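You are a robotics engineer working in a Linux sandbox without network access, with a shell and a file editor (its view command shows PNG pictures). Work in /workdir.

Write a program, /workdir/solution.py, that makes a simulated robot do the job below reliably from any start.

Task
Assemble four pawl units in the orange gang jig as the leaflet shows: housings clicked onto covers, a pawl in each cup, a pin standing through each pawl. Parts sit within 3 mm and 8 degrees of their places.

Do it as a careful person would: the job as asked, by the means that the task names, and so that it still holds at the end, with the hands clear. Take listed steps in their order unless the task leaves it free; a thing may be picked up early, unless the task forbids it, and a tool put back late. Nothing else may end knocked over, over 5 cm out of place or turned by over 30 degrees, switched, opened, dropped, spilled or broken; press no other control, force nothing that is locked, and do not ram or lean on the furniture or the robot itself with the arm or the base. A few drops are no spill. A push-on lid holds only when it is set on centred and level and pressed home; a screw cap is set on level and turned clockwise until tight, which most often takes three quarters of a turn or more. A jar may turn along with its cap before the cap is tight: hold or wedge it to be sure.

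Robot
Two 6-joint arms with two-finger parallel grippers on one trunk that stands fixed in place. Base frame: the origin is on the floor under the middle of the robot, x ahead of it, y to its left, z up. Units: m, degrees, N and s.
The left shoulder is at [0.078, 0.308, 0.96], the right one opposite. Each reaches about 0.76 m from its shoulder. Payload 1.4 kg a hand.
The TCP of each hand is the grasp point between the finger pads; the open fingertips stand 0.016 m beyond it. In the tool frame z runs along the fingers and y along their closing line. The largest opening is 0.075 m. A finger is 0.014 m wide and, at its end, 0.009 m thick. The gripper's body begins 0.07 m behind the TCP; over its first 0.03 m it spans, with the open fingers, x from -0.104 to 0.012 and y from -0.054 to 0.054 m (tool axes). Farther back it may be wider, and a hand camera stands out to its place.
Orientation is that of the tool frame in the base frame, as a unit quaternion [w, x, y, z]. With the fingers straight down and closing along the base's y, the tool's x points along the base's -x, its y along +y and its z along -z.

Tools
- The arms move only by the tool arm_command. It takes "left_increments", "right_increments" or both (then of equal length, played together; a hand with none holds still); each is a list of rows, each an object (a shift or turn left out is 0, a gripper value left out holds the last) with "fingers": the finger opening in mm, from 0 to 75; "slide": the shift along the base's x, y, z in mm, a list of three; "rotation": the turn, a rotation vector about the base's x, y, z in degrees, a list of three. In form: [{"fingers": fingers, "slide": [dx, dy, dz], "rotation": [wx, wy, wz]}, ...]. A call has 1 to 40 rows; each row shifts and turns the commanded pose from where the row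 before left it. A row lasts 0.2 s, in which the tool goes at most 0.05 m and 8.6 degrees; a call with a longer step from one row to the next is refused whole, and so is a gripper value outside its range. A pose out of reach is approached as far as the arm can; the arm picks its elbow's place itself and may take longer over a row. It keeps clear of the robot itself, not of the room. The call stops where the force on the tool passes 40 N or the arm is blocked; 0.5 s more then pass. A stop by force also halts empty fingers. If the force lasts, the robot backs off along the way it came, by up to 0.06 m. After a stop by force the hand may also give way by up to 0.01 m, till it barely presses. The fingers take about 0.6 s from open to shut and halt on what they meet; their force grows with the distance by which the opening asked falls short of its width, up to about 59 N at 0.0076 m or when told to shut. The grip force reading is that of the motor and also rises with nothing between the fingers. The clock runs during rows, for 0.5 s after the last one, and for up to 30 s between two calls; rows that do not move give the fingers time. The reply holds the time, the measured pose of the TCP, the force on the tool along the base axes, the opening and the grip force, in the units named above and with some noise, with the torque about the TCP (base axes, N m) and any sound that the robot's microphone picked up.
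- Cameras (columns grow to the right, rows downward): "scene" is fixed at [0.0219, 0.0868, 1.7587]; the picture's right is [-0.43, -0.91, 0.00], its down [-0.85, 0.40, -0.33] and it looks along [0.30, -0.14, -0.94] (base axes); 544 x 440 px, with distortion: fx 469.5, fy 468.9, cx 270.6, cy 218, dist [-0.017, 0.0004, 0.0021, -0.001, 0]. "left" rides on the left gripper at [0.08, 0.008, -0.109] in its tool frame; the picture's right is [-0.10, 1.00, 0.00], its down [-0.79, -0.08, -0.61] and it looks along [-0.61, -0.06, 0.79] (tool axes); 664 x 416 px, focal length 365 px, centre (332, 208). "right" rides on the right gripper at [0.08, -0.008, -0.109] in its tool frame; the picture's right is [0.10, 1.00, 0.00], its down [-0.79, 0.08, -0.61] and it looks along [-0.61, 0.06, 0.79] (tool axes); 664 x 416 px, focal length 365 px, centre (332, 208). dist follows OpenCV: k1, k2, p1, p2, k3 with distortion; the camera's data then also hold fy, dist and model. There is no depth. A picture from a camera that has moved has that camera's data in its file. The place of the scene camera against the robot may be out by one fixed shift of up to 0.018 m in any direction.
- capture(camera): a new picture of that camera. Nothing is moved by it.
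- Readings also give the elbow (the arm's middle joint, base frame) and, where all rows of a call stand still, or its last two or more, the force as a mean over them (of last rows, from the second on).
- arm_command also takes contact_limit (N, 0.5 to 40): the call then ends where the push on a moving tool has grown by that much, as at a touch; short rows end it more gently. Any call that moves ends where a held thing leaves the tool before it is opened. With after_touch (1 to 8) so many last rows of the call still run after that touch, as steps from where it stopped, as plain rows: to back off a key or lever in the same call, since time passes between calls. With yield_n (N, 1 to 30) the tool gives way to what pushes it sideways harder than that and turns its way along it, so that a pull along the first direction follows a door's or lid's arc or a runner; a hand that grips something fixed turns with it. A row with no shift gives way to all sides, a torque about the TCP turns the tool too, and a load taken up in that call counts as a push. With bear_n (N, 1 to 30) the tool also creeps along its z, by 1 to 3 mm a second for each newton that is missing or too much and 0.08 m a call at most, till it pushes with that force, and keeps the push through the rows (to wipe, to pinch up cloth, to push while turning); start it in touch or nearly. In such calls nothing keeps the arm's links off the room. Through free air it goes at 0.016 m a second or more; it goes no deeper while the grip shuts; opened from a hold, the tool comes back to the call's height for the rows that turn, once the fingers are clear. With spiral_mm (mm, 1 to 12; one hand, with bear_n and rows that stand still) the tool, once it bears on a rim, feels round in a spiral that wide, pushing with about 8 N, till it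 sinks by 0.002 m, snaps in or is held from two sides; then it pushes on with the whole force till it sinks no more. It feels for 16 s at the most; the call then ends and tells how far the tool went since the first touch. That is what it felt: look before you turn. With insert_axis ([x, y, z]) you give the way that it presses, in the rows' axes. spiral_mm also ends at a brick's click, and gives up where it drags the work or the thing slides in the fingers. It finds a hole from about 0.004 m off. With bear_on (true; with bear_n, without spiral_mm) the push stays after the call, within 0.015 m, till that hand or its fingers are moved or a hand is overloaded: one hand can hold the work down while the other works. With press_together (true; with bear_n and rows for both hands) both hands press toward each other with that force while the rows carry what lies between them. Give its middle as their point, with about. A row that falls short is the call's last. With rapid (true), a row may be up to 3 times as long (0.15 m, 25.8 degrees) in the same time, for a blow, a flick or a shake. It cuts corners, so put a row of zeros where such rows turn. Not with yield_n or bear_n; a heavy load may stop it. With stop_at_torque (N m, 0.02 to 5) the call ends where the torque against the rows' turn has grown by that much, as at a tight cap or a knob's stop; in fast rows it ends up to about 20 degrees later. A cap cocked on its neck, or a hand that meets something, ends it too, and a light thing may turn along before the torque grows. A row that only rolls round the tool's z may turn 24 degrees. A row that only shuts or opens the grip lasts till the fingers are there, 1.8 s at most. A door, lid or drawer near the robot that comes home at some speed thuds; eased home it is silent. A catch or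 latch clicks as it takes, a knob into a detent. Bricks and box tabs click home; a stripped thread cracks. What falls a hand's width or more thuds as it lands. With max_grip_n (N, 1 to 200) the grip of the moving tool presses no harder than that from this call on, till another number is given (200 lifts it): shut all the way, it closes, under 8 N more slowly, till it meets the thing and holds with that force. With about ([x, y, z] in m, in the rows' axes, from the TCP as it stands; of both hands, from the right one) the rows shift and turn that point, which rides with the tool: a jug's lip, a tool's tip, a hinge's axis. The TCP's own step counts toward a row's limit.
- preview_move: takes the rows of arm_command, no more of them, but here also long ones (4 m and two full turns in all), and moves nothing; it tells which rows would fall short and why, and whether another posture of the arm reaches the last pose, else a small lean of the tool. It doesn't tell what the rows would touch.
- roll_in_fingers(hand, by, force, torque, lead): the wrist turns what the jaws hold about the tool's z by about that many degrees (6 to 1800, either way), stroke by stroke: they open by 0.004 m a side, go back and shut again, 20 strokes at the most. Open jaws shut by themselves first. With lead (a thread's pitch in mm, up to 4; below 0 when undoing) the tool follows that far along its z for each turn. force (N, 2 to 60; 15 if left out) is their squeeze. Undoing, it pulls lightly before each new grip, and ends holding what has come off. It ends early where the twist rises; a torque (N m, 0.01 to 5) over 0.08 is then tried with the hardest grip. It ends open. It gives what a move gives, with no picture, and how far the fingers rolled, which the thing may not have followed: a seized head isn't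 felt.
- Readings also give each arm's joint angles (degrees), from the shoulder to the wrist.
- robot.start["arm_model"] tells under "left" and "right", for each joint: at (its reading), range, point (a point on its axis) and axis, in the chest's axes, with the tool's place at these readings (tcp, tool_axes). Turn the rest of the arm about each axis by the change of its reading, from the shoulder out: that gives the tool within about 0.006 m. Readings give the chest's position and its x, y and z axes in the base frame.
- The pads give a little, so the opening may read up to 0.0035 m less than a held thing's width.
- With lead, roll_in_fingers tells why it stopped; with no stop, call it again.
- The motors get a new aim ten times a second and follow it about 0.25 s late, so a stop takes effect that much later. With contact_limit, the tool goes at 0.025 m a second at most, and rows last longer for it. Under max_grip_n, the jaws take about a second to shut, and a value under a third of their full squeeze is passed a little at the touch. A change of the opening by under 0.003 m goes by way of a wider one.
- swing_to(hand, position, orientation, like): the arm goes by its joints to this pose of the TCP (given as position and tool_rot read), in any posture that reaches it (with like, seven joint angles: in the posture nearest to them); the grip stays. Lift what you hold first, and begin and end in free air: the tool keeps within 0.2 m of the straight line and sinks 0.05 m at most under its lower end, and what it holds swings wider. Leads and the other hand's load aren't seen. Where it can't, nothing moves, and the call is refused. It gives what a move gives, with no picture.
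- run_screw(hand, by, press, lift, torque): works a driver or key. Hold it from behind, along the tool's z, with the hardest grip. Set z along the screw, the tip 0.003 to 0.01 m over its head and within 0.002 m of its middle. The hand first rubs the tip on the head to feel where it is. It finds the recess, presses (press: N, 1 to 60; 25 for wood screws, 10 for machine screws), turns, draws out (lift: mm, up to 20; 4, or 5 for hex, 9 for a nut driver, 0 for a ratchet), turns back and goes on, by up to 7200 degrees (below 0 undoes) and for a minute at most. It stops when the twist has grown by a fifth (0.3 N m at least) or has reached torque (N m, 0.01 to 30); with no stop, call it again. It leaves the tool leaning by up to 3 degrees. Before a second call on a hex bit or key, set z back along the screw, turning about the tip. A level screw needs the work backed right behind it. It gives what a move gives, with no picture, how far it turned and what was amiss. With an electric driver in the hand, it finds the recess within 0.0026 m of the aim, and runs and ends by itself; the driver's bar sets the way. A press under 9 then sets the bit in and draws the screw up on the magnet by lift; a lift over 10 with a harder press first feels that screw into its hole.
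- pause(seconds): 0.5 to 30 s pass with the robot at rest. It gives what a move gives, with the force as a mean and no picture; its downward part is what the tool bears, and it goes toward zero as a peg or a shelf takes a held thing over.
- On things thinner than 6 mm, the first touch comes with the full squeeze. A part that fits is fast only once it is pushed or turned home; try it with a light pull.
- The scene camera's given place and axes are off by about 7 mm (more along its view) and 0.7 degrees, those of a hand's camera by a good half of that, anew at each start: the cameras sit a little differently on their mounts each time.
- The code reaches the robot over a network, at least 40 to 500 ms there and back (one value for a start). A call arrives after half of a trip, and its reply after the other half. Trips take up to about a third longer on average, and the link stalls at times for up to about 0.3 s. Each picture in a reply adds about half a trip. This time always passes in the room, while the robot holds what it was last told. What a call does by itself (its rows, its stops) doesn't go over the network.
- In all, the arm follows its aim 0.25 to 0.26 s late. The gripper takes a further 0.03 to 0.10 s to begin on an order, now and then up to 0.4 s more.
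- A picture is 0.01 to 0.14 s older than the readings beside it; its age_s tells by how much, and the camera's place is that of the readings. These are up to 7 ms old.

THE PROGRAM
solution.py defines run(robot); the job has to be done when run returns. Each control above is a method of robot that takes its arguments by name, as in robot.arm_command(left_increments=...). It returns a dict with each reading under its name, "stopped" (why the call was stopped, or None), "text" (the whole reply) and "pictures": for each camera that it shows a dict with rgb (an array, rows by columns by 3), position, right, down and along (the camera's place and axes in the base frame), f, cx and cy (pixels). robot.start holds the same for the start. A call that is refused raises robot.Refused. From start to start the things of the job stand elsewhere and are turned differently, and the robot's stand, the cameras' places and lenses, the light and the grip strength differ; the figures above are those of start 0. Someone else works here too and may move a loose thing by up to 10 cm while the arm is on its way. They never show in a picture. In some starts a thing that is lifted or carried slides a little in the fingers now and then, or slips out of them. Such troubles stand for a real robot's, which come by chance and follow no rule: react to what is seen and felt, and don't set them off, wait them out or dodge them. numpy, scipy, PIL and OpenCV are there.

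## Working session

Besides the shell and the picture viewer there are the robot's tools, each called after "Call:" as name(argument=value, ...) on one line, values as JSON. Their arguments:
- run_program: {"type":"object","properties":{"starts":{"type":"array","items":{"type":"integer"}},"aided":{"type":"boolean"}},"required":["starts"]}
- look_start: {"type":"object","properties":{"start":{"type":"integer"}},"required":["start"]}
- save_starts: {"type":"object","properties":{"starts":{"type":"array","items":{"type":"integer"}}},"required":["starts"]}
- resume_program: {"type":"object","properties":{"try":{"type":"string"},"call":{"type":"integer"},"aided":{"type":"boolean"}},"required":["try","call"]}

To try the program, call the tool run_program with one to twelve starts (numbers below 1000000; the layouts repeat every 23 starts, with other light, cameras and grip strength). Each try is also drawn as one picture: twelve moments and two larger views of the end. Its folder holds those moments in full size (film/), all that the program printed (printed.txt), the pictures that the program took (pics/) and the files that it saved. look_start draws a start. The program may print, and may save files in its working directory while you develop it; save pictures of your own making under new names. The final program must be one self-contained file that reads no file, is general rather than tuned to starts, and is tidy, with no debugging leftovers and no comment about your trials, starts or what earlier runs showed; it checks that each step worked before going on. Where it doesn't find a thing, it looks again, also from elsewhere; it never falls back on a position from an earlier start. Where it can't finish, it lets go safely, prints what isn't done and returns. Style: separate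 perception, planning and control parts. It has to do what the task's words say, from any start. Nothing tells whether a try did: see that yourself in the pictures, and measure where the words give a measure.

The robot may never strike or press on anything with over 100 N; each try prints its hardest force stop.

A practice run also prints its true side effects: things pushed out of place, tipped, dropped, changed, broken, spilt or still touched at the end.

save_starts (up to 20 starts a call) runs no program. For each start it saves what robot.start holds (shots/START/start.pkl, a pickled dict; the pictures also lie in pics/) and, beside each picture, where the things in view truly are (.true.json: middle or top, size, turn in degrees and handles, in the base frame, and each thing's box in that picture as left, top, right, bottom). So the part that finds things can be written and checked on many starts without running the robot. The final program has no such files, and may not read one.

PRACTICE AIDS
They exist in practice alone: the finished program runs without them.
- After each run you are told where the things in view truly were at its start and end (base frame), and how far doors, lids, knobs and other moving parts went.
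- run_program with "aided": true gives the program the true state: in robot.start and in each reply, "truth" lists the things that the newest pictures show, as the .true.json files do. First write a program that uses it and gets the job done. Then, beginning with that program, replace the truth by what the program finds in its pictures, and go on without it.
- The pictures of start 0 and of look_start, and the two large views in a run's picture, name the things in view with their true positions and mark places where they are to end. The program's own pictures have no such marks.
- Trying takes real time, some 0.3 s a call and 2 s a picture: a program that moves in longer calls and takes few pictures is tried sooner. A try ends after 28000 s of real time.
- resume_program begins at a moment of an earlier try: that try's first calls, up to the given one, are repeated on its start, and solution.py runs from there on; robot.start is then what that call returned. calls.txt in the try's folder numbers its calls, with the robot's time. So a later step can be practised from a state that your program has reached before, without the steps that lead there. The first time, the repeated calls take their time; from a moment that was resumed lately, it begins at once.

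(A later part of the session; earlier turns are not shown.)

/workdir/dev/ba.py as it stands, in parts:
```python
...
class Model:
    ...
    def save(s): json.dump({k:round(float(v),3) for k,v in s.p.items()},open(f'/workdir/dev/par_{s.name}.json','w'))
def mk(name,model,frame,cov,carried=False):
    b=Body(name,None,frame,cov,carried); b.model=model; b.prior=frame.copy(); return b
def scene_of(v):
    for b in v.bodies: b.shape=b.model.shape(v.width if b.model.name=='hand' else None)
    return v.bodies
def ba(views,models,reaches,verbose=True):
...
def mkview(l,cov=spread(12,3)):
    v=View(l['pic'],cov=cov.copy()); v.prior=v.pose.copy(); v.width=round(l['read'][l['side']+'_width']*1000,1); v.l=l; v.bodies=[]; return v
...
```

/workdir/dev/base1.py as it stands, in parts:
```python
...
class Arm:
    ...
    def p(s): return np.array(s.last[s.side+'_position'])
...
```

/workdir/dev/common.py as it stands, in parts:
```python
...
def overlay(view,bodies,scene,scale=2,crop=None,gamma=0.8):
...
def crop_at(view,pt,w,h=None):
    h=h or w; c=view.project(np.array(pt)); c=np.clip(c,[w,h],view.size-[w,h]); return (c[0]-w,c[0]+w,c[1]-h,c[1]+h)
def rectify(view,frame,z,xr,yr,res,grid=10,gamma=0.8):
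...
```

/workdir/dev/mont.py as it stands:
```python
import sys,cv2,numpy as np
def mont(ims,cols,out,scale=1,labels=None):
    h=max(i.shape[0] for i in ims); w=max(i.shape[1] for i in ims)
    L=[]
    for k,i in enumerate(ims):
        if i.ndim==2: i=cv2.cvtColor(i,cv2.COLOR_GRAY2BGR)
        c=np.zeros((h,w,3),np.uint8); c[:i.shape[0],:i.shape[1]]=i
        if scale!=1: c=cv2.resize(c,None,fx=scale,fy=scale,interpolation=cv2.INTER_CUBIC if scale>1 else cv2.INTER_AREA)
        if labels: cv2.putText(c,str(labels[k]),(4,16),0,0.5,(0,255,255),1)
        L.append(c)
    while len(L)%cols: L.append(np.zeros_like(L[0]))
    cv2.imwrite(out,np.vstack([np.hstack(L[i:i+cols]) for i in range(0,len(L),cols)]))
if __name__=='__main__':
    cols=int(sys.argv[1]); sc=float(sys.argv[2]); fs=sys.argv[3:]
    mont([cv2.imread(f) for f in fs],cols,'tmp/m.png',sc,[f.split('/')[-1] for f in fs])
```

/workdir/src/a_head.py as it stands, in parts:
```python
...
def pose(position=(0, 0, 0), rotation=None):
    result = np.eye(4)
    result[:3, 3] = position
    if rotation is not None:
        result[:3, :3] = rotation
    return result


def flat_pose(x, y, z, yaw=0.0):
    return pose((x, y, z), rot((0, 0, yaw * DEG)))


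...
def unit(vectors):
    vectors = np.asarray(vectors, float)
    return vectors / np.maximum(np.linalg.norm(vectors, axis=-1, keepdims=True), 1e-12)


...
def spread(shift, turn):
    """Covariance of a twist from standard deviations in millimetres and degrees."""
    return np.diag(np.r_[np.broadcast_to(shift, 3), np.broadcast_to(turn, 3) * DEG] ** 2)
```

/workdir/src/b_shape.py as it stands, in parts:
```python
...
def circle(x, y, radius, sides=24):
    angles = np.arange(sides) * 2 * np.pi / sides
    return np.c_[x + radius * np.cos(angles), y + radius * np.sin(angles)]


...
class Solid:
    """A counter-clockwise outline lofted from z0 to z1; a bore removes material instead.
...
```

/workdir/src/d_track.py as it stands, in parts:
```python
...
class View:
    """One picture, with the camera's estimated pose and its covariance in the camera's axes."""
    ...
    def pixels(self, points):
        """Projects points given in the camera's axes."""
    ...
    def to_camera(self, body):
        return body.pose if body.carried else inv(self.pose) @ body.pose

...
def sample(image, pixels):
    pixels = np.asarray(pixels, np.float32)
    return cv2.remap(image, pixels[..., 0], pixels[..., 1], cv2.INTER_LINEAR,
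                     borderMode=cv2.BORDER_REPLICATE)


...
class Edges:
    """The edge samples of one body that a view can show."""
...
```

View /workdir/tmp/a.png

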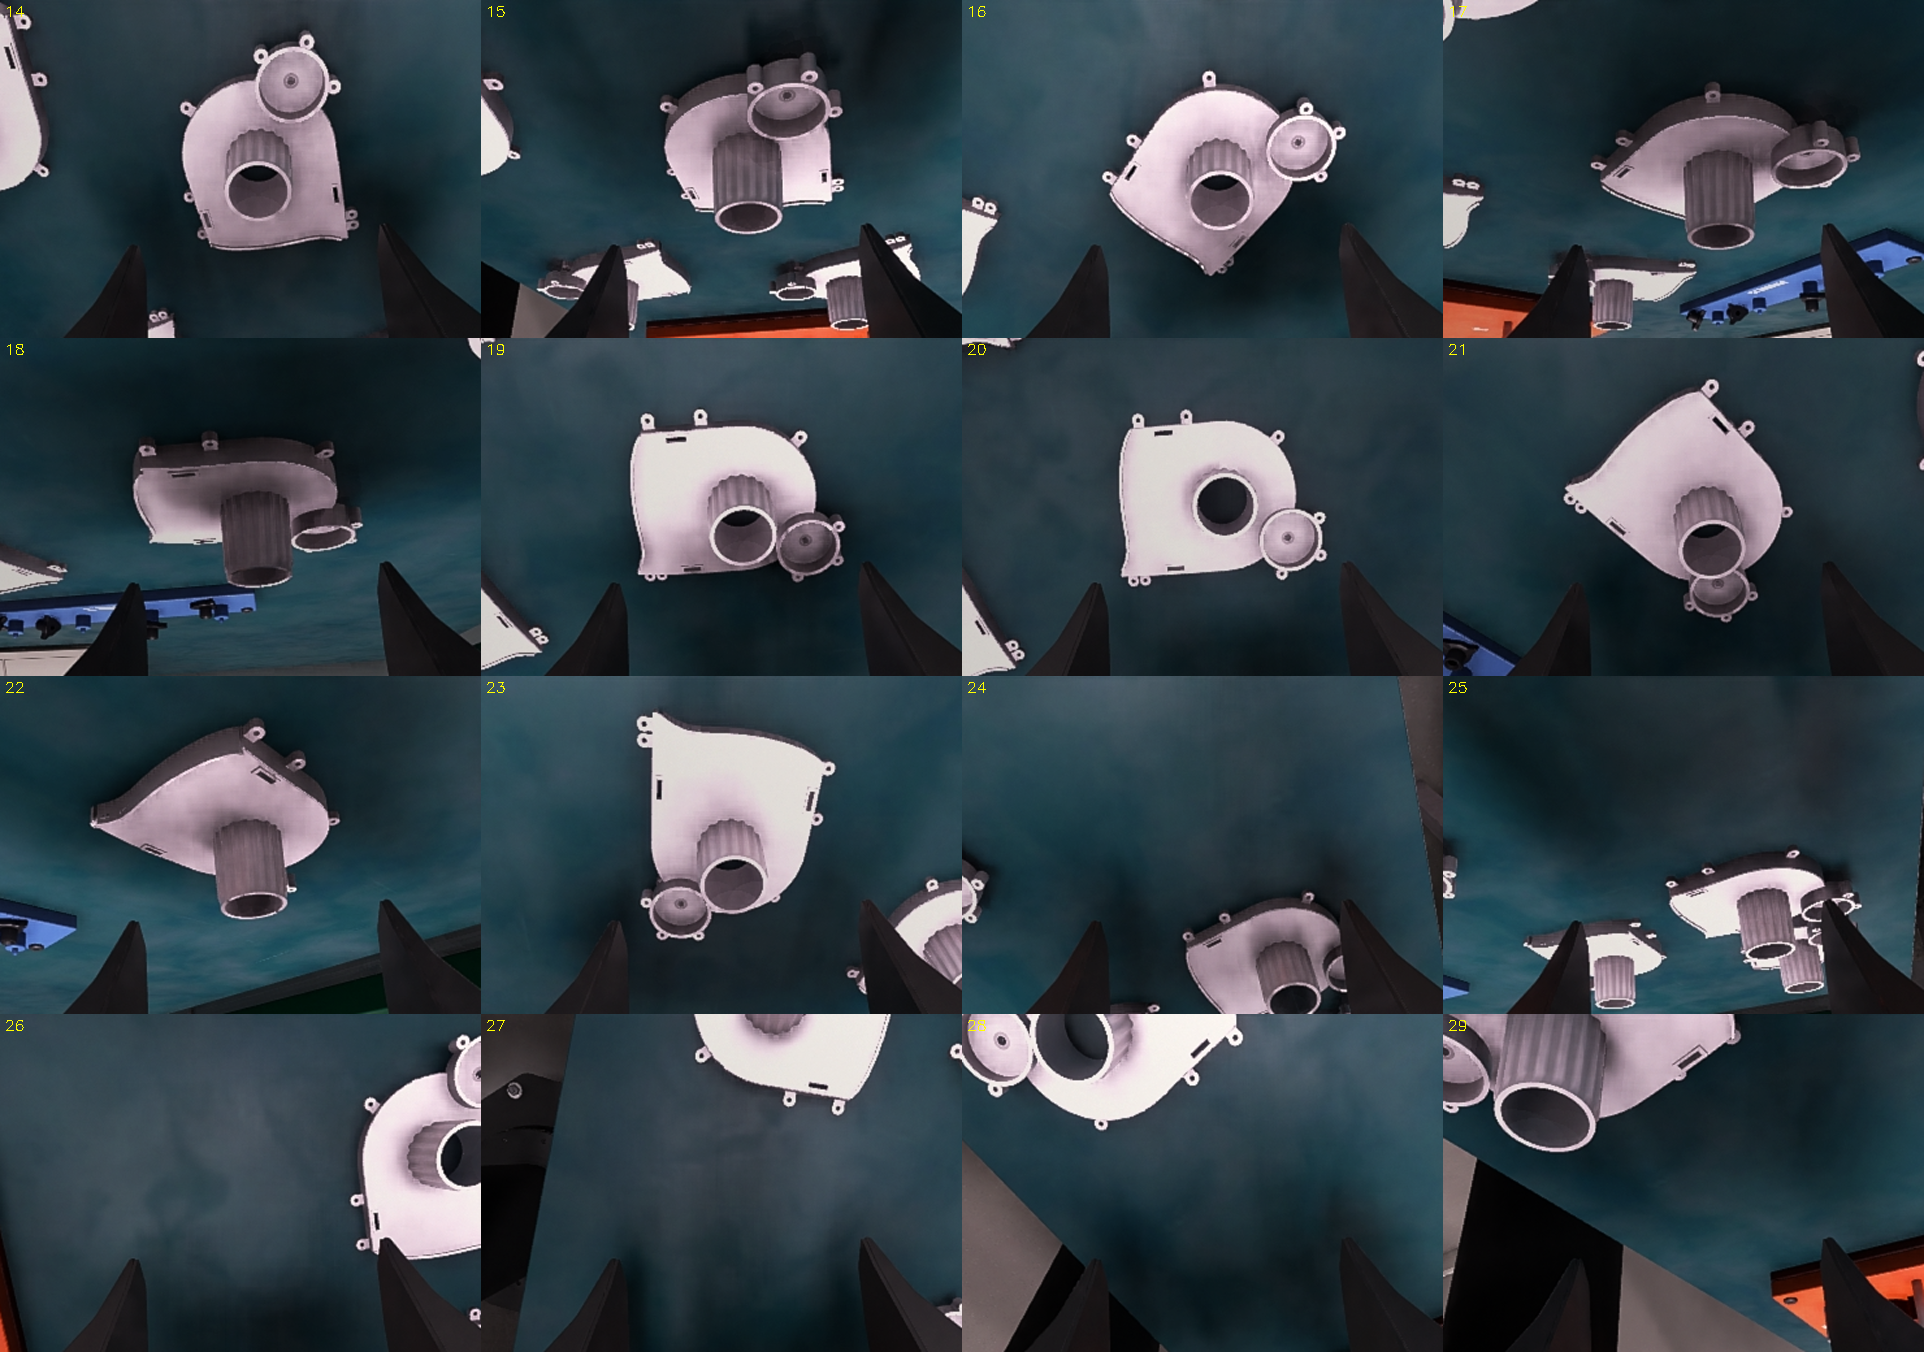

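View /workdir/tmp/b.png

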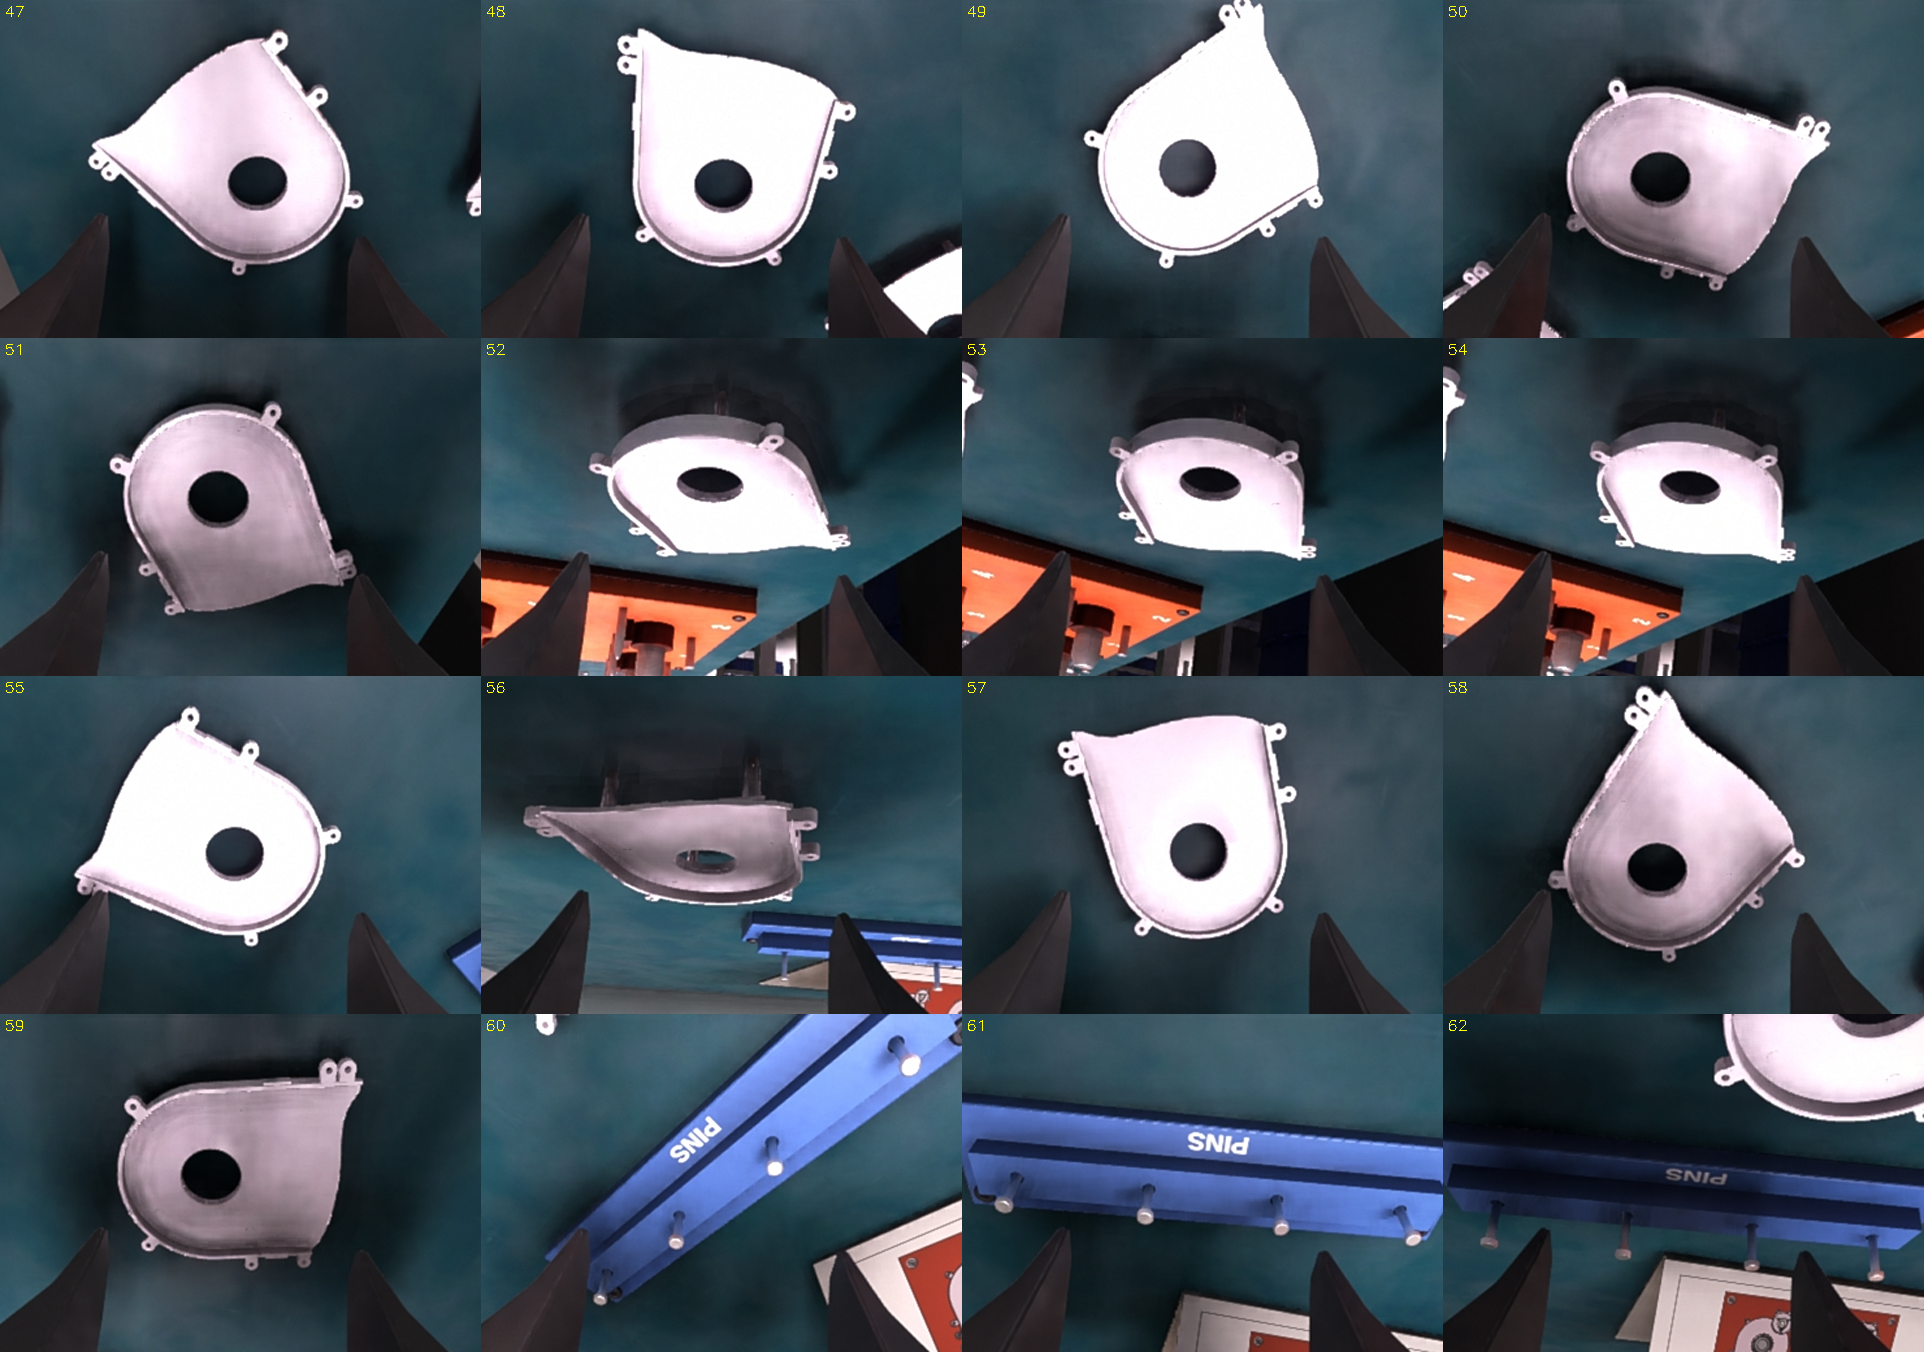

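```bash
cd /workdir && cat > tmp/u5.py <<'E'
exec(open('dev/common.py').read()); exec(open('dev/ba.py').read()); exec(open('dev/models.py').read())
L=pickle.load(open('dev/data1.pkl','rb')); C=pickle.load(open('tmp/cal1.pkl','rb'))
print(L[47]['truth'][0]); 
for t in L[60]['truth']: print(t)
ims=[]
for i in (20,14):
    v=View(L[i]['pic'],C[i]); ims.append(rectify(v,flat_pose(412,278,740,-90),8,(-50,50),(-45,45),0.1,gamma=1.2))
mont(ims,2,'tmp/a.png')
ims=[]
for i,f in ((49,flat_pose(339,-240,740,128)),(57,flat_pose(420,-370,740,-161))):
    v=View(L[i]['pic'],C[i]); ims.append(rectify(v,f,17,(-50,50),(-45,45),0.1,gamma=1.2))
mont(ims,2,'tmp/b.png')
E
python tmp/u5.py
```

```text
{'name': 'small cover', 'centre': [0.42, -0.37, 0.75], 'size': [0.073, 0.068, 0.019], 'yaw': -161.0, 'tilt': 0, 'foot_top_z': [0.74, 0.759]}
{'name': 'small cover', 'centre': [0.42, -0.37, 0.75], 'size': [0.073, 0.068, 0.019], 'yaw': -161.0, 'tilt': 0, 'foot_top_z': [0.74, 0.759]}
{'name': 'hub pawl', 'centre': [0.533, 0.246, 0.753], 'size': [0.016, 0.015, 0.01], 'yaw': -87.0, 'tilt': 0, 'foot_top_z': [0.748, 0.758]}
{'name': 'pivot pin', 'centre': [0.545, -0.184, 0.76], 'size': [0.005, 0.005, 0.025], 'yaw': -90.0, 'tilt': 0, 'foot_top_z': [0.748, 0.773]}
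{'name': 'small cover', 'centre': [0.339, -0.24, 0.75], 'size': [0.073, 0.068, 0.019], 'yaw': 128.0, 'tilt': 0, 'foot_top_z': [0.74, 0.759]}
{'name': 'hub pawl', 'centre': [0.546, 0.21, 0.761], 'size': [0.016, 0.015, 0.01], 'yaw': -50.0, 'tilt': 0, 'foot_top_z': [0.756, 0.766]}
{'name': 'pivot pin', 'centre': [0.545, -0.228, 0.76], 'size': [0.005, 0.005, 0.025], 'yaw': -90.0, 'tilt': 0, 'foot_top_z': [0.748, 0.773]}
{'name': 'small cover', 'centre': [0.448, -0.225, 0.75], 'size': [0.073, 0.068, 0.019], 'yaw': 179.0, 'tilt': 0, 'foot_top_z': [0.74, 0.759]}
{'name': 'hub pawl', 'centre': [0.545, 0.145, 0.753], 'size': [0.016, 0.015, 0.01], 'yaw': 13.0, 'tilt': 108, 'foot_top_z': [0.742, 0.763]}
{'name': 'pivot pin', 'centre': [0.545, -0.272, 0.76], 'size': [0.005, 0.005, 0.025], 'yaw': -90.0, 'tilt': 0, 'foot_top_z': [0.748, 0.773]}
{'name': 'small cover', 'centre': [0.539, -0.098, 0.75], 'size': [0.073, 0.068, 0.019], 'yaw': 11.0, 'tilt': 0, 'foot_top_z': [0.74, 0.759]}
{'name': 'hub pawl', 'centre': [0.527, 0.117, 0.755], 'size': [0.016, 0.015, 0.01], 'yaw': -167.0, 'tilt': 108, 'foot_top_z': [0.746, 0.764]}
{'name': 'pivot pin', 'centre': [0.545, -0.316, 0.76], 'size': [0.005, 0.005, 0.025], 'yaw': -90.0, 'tilt': 0, 'foot_top_z': [0.748, 0.773]}
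{'name': 'small housing', 'centre': [0.313, 0.249, 0.757], 'size': [0.084, 0.068, 0.034], 'yaw': 7.0, 'tilt': 0, 'foot_top_z': [0.74, 0.775]}
{'name': 'small housing', 'centre': [0.309, 0.324, 0.757], 'size': [0.084, 0.068, 0.034], 'yaw': 79.0, 'tilt': 0, 'foot_top_z': [0.74, 0.774]}
{'name': 'small housing', 'centre': [0.448, 0.142, 0.757], 'size': [0.084, 0.068, 0.034], 'yaw': 19.0, 'tilt': 0, 'foot_top_z': [0.74, 0.774]}
{'name': 'small housing', 'centre': [0.412, 0.278, 0.757], 'size': [0.084, 0.068, 0.034], 'yaw': -90.0, 'tilt': 0, 'foot_top_z': [0.74, 0.774]}
```

View /workdir/tmp/a.png

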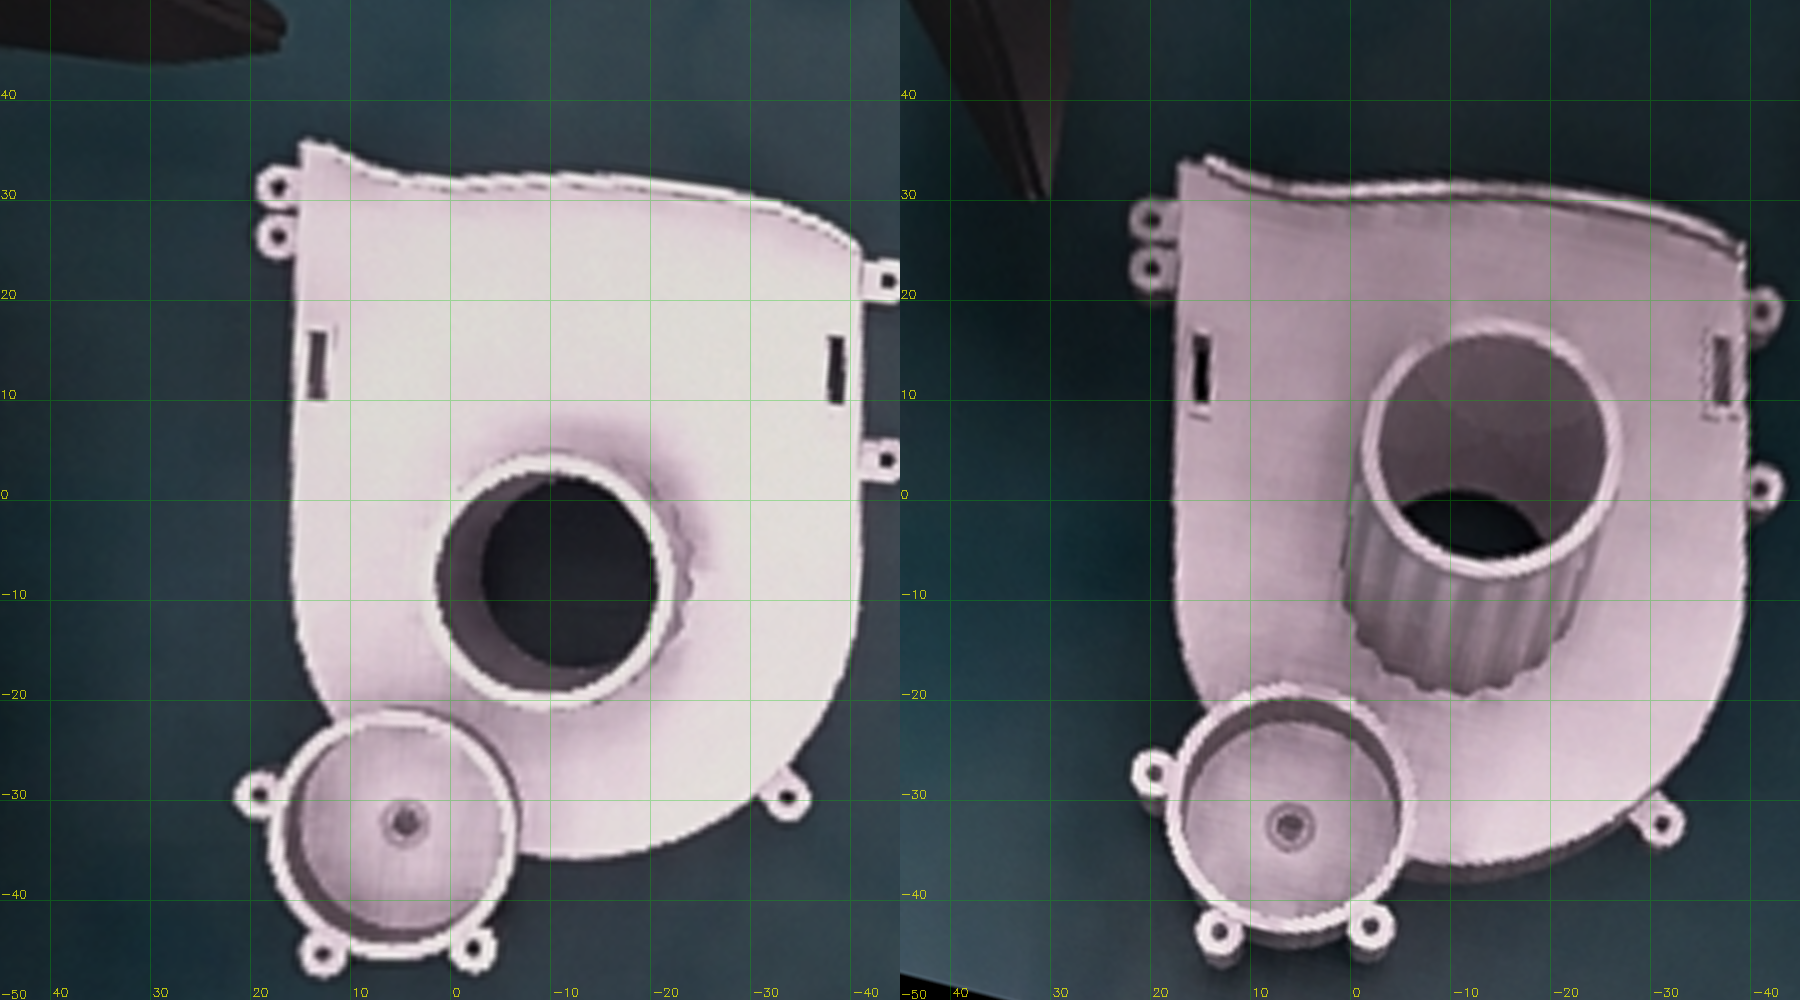

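View /workdir/tmp/b.png

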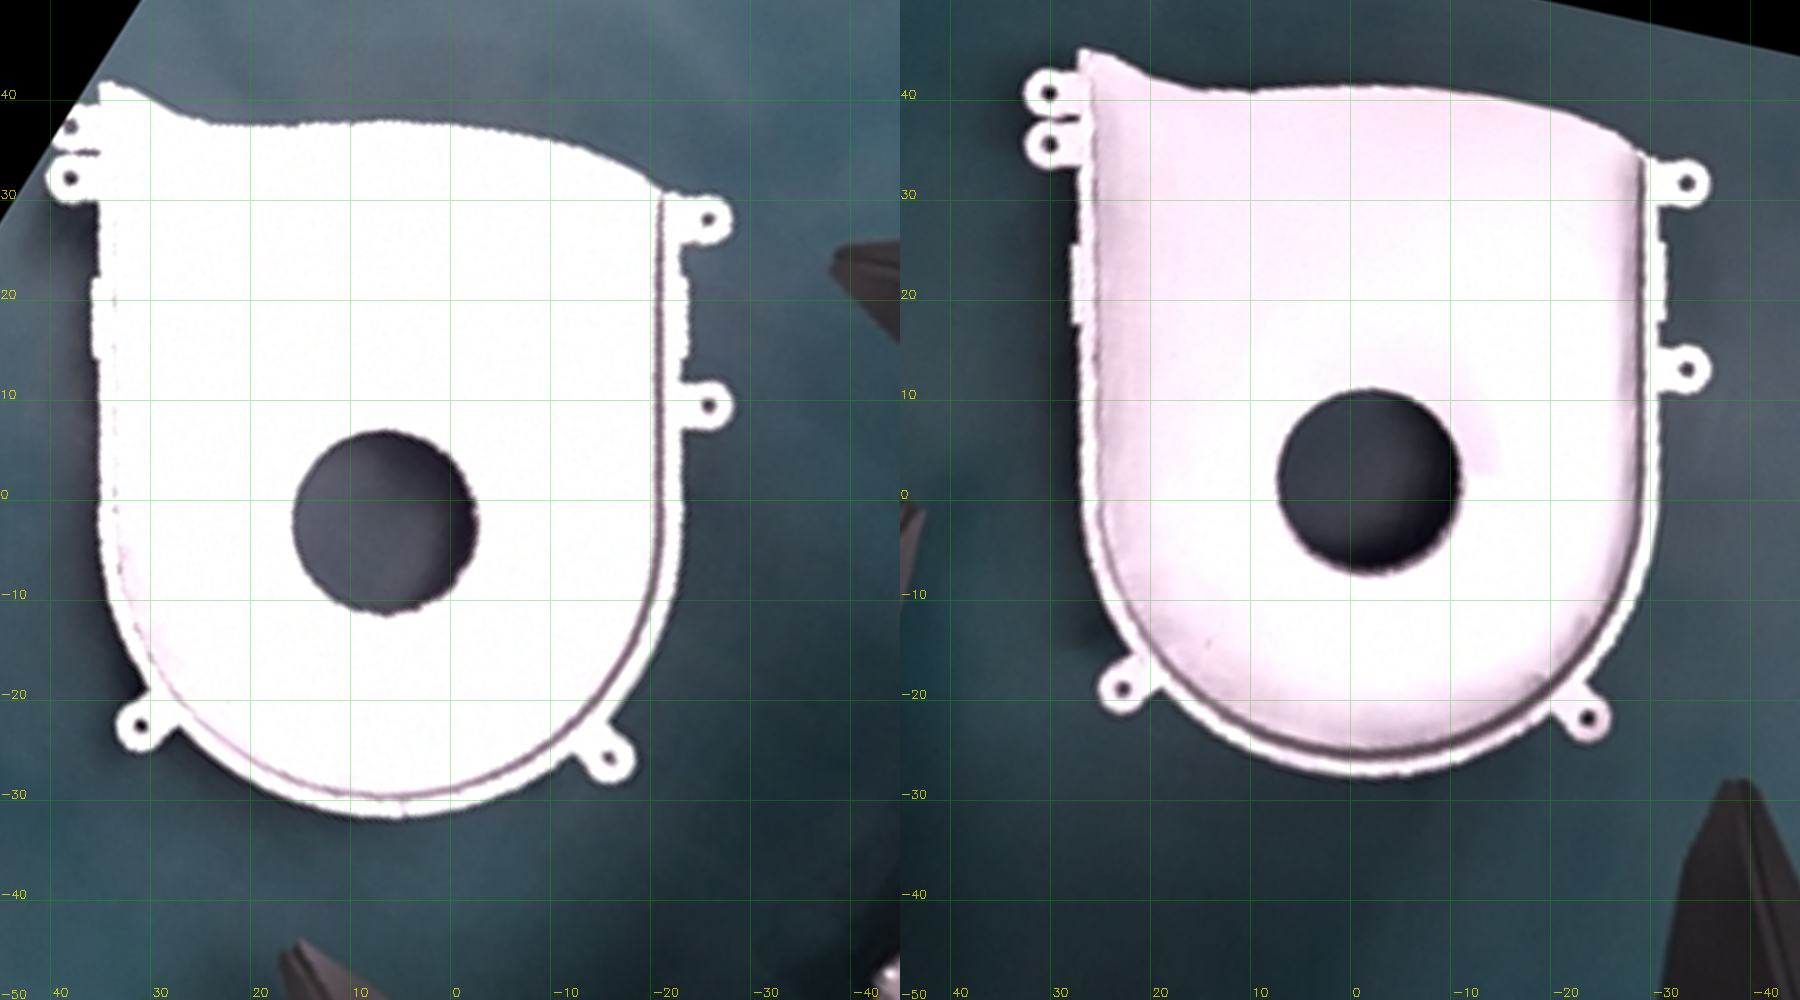

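```bash
cd /workdir && cat >> dev/models.py <<'E'
WY=[28.5,26.5,24,21.5,19,16,10,4,-3,-10,-16,-21,-25,-28.5]
def u_outline(r,wave,p,tab=0):
    a=np.linspace(np.pi/2,1.5*np.pi,25)
    arc=np.c_[r*np.cos(a),r*np.sin(a)]
    ys=np.array(WY)*r/28.5
    w=np.c_[wave,ys][::-1]
    return np.vstack([arc,w])
def lug(x,y,dx,dy,r,back=3.2):
    a=np.arctan2(dy,dx)+np.linspace(-np.pi/2,np.pi/2,7)
    arc=np.c_[x+r*np.cos(a),y+r*np.sin(a)]; d=unit([dx,dy])*back
    return np.vstack([arc[0]-d,arc,arc[-1]-d])
def lugs_of(p,pre,keys,z0,z1,c=(0,0)):
    S=[]
    for k in keys:
        x,y=p[pre+k+'x'],p[pre+k+'y']; d=(0,np.sign(y)) if x>0 else (x-c[0],y-c[1])
        S.append(Solid(lug(x,y,*d,p['lr']),z0,z1,rim='white'))
        S.append(Solid(circle(x,y,p['lh'],6),z0,z1+0.01,rim='white',bore=True))
    return S
def housing_fn(p,_):
    S=[Solid(u_outline(p['r'],[p[f'w{i}'] for i in range(14)],p),0,p['zb'],rim='white')]
    S+=lugs_of(p,'l','abcde',0,p['zl'])
    S+=lugs_of(p,'l','fgh',0,p['zm'],(p['cx'],p['cy']))
    S.append(Solid(circle(0,0,p['hr']),p['zb'],p['zh'],rim='white'))
    S.append(Solid(circle(p['cx'],p['cy'],p['cr']),0,p['zc'],rim='white'))
    S.append(Solid(circle(0,0,p['hi']),0,p['zh'],rim='white',bore=True))
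    S.append(Solid(circle(p['cx'],p['cy'],p['ci']),p['zf'],p['zc'],rim='white',bore=True))
    S.append(Solid(circle(p['cx'],p['cy'],p['ch'],8),0,p['zf'],rim='white',bore=True))
    for s in(1,-1): S.append(Solid(box(p['s0'],p['s1'],*sorted([s*p['s2'],s*p['s3']])),0,p['zb'],rim='white',bore=True))
    return S
W0=[43.2,42.8,41.8,40.4,39.5,39.1,39.1,39.5,39.5,39,38,36.4,34.4,32.2]
LUG=dict(lax=38.8,lay=31.5,lbx=33.7,lby=31.5,lcx=29.6,lcy=-31.5,ldx=11.2,ldy=-31.5,lex=-23.2,ley=-21.5)
HOUSING=Model('housing',housing_fn,dict(r=28.4,zb=8,zl=3,zm=11,lr=2.3,lh=0.8,hr=11.3,hi=9.6,zh=34.4,cx=-25.5,cy=17.2,cr=12,ci=10.4,zc=12,zf=7,ch=1.2,s0=17.2,s1=24,s2=25,s3=26.8,lfx=-22,lfy=30.6,lgx=-37.3,lgy=24.2,lhx=-36.8,lhy=9.5,**LUG,**{f'w{i}':w for i,w in enumerate(W0)}),0.5,1.5)
def cover_fn(p,_):
    W=[p[f'w{i}'] for i in range(14)]
    r=p['r']; a=np.linspace(np.pi/2,1.5*np.pi,25); arc=np.c_[np.cos(a),np.sin(a)]
    ri=r-p['t']
    wall=np.vstack([[[p['e0'],r]],r*arc,[[p['e1'],-r],[p['e1'],-ri]],ri*arc[::-1],[[p['e0'],ri]]])
    S=[Solid(u_outline(r-0.9,W,p),p['z0'],p['zf'],rim='white'),Solid(wall,p['z0'],p['zw'],rim='white')]
    S+=lugs_of(p,'l','abcdef',p['zl']-3,p['zl'])
    S.append(Solid(circle(0,0,p['hi']),0,p['zf'],rim='white',bore=True))
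    return S
COVER=Model('cover',cover_fn,dict(r=28.7,t=1.5,e0=42.8,e1=32,z0=10,zf=12,zw=18,zl=18,lr=2.4,lh=0.8,hi=9.2,lfx=-20.6,lfy=24.5,**LUG,**{f'w{i}':w for i,w in enumerate(W0)}),0.5,1.5,fixed=('z0',))
E
cat > tmp/u6.py <<'E'
exec(open('dev/common.py').read()); exec(open('dev/ba.py').read()); exec(open('dev/models.py').read())
L=pickle.load(open('dev/data1.pkl','rb')); C=pickle.load(open('tmp/cal1.pkl','rb'))
def coarse(v,b,R=45):
    e=Edges(v,b,[b]); img=cv2.GaussianBlur(v.cue('white'),(0,0),1.5)
    sh=np.array([(a,c) for a in range(-R,R+1,2) for c in range(-R,R+1,2)])
    g=e.pixels[None]+sh[:,None]
    sc=(np.clip(sample(img,g-2.5*e.normals)-sample(img,g+2.5*e.normals),-60,60)*e.extent).sum(1)
    d=sh[sc.argmax()]; z=v.to_camera(b)[2,3]
    v.pose=v.pose@pose((-d[0]*z/365,-d[1]*z/365,0)); return d
def setup(idx,b):
    V=[]
    for i in idx:
        v=mkview(L[i],spread(1.5,0.25)); v.pose=C[i].copy(); v.prior=C[i].copy(); v.bodies=[b]; scene_of(v); d=coarse(v,b)
        c=v.cov; v.cov=spread(5,0.7); bc=b.cov; b.cov=0*bc; r=fit(v,[b],[b]); v.cov=c; b.cov=bc; print(i,d,r); V.append(v)
    return V
if __name__=='__main__':
    b=mk('h',HOUSING,flat_pose(412,278,740,-90)@pose((-7.3,-12,0)),spread((10,10,3),(0.5,0.5,2)))
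    V=setup(range(14,24),b)
    ba(V,[HOUSING],[6,4,3,2,2,2]); HOUSING.save(); print(b.pose)
    mont([overlay(v,scene_of(v),v.bodies,2.6,crop_at(v,b.position+(0,0,10),120,100),1.3) for v in V[:9]],3,'tmp/a.png')
    b=mk('c',COVER,flat_pose(339,-240,740,128)@pose((-2.2,6.5,0)),spread((10,10,3),(0.5,0.5,2)))
    b2=mk('c',COVER,flat_pose(420,-370,740,-161)@pose((1.9,-2,0)),spread((10,10,3),(0.5,0.5,2)))
    V=setup(range(47,55),b)+setup(range(55,60),b2)
    ba(V,[COVER],[6,4,3,2,2,2]); COVER.save(); print(b.pose,b2.pose)
    mont([overlay(v,scene_of(v),v.bodies,2.6,crop_at(v,v.bodies[0].position+(0,0,15),120,100),1.3) for v in [V[k] for k in(0,1,3,4,5,6,9,10,12)]],3,'tmp/b.png')
E
time python tmp/u6.py
```

```text
14 [3 1] [(np.float64(0.6286811986928345), np.float64(1438.6446556636881))]
15 [-1 -7] [(np.float64(0.5539399428316514), np.float64(1192.1851864926502))]
16 [-1  1] [(np.float64(0.6533185195739956), np.float64(1375.4923383247763))]
17 [ 1 -7] [(np.float64(0.5649132570729902), np.float64(1034.6829537953386))]
18 [-5 -5] [(np.float64(0.506672152434163), np.float64(999.3678871890191))]
19 [-1 -3] [(np.float64(0.6885755275496858), np.float64(1368.9308532361945))]
20 [-1 -1] [(np.float64(0.7913691382329378), np.float64(1391.2789713820046))]
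21 [-1 -1] [(np.float64(0.6960690775514007), np.float64(1310.3481433471934))]
22 [-5 -3] [(np.float64(0.733966608057794), np.float64(819.605972965762))]
23 [-1 -3] [(np.float64(0.6465360668472396), np.float64(1370.614911688951))]
6 {'housing': (4209, 0.23)}
4 {'housing': (4344, 0.16)}
3 {'housing': (4382, 0.14)}
2 {'housing': (4355, 0.14)}
2 {'housing': (4353, 0.14)}
2 {'housing': (4350, 0.14)}
housing r=29.08 zb=6.46? zl=1.40? zm=12.87? lr=2.30 lh=0.87 hr=11.25 hi=9.79 zh=32.89? cx=-25.52 cy=16.98 cr=12.27 ci=10.83 zc=13.84? zf=6.91? ch=1.31 s0=17.34 s1=24.39 s2=25.72 s3=27.40 lfx=-21.91 lfy=30.40 lgx=-37.50 lgy=23.88 lhx=-36.82 lhy=9.03 lax=40.06 lay=32.08 lbx=34.86 lby=32.06 lcx=30.69 lcy=-32.04 ldx=11.98 ldy=-32.07 lex=-23.40 ley=-21.97 w0=43.17? w1=43.86? w2=43.25? w3=41.91 w4=41.01 w5=40.41 w6=40.44 w7=40.81 w8=40.78 w9=40.11 w10=39.03 w11=37.73 w12=35.90 w13=33.58?
[[ -0.01   1.     0.01 400.49]
 [ -1.    -0.01  -0.01 284.82]
 [ -0.01  -0.01   1.   738.15]
 [  0.     0.     0.     1.  ]]
47 [7 3] [(np.float64(0.7296640869980335), np.float64(1418.010925045377))]
48 [3 1] [(np.float64(0.6985711544211568), np.float64(1431.496010798111))]
49 [1 1] [(np.float64(0.5935775087794432), np.float64(1379.5136937287507))]
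50 [-1  5] [(np.float64(0.5861784736759557), np.float64(1392.861863290454))]
51 [-5  5] [(np.float64(0.6330010363180376), np.float64(1359.2900875681364))]
52 [-1 -1] [(np.float64(0.4840774752762184), np.float64(1146.0374646941755))]
53 [ 1 -1] [(np.float64(0.5094647529342337), np.float64(1044.7689341781102))]
54 [1 1] [(np.float64(0.5074122771418558), np.float64(1035.955811798692))]
55 [-5  1] [(np.float64(0.6711129133497827), np.float64(1401.6039964998804))]
56 [-1  3] [(np.float64(0.5795335525105842), np.float64(1166.7147688686578))]
57 [1 1] [(np.float64(0.7214640420723032), np.float64(1441.411257427374))]
58 [-1  3] [(np.float64(0.7050935217818792), np.float64(1441.8299219211285))]
59 [-5 -1] [(np.float64(0.6289237139507149), np.float64(1430.315450158917))]
6 {'cover': (4372, 0.31)}
4 {'cover': (4651, 0.27)}
3 {'cover': (4563, 0.24)}
2 {'cover': (4369, 0.22)}
2 {'cover': (4348, 0.22)}
2 {'cover': (4335, 0.22)}
cover r=28.85 t=1.50 e0=43.99 e1=32.95 zf=13.48? zw=17.96? zl=17.92? lr=2.30 lh=0.84 hi=9.62 lfx=-19.94 lfy=24.92 lax=39.66 lay=31.75 lbx=34.48 lby=31.73 lcx=30.33 lcy=-31.74 ldx=11.80 ldy=-31.77 lex=-23.29 ley=-21.70 w0=43.00? w1=43.19? w2=42.31? w3=40.71? w4=40.04 w5=39.55 w6=40.14 w7=40.15 w8=39.96 w9=39.41 w10=38.40 w11=37.28 w12=35.69 w13=33.70
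[[  -0.61   -0.79    0.    336.57]
 [   0.79   -0.61    0.01 -246.68]
 [  -0.01    0.01    1.    740.78]
 [   0.      0.      0.      1.  ]] [[  -0.95    0.32    0.01  418.85]
 [  -0.32   -0.95    0.02 -368.89]
 [   0.01    0.01    1.    740.27]
 [   0.      0.      0.      1.  ]]
real	0m22.884s
user	0m23.191s
sys	0m0.757s
```

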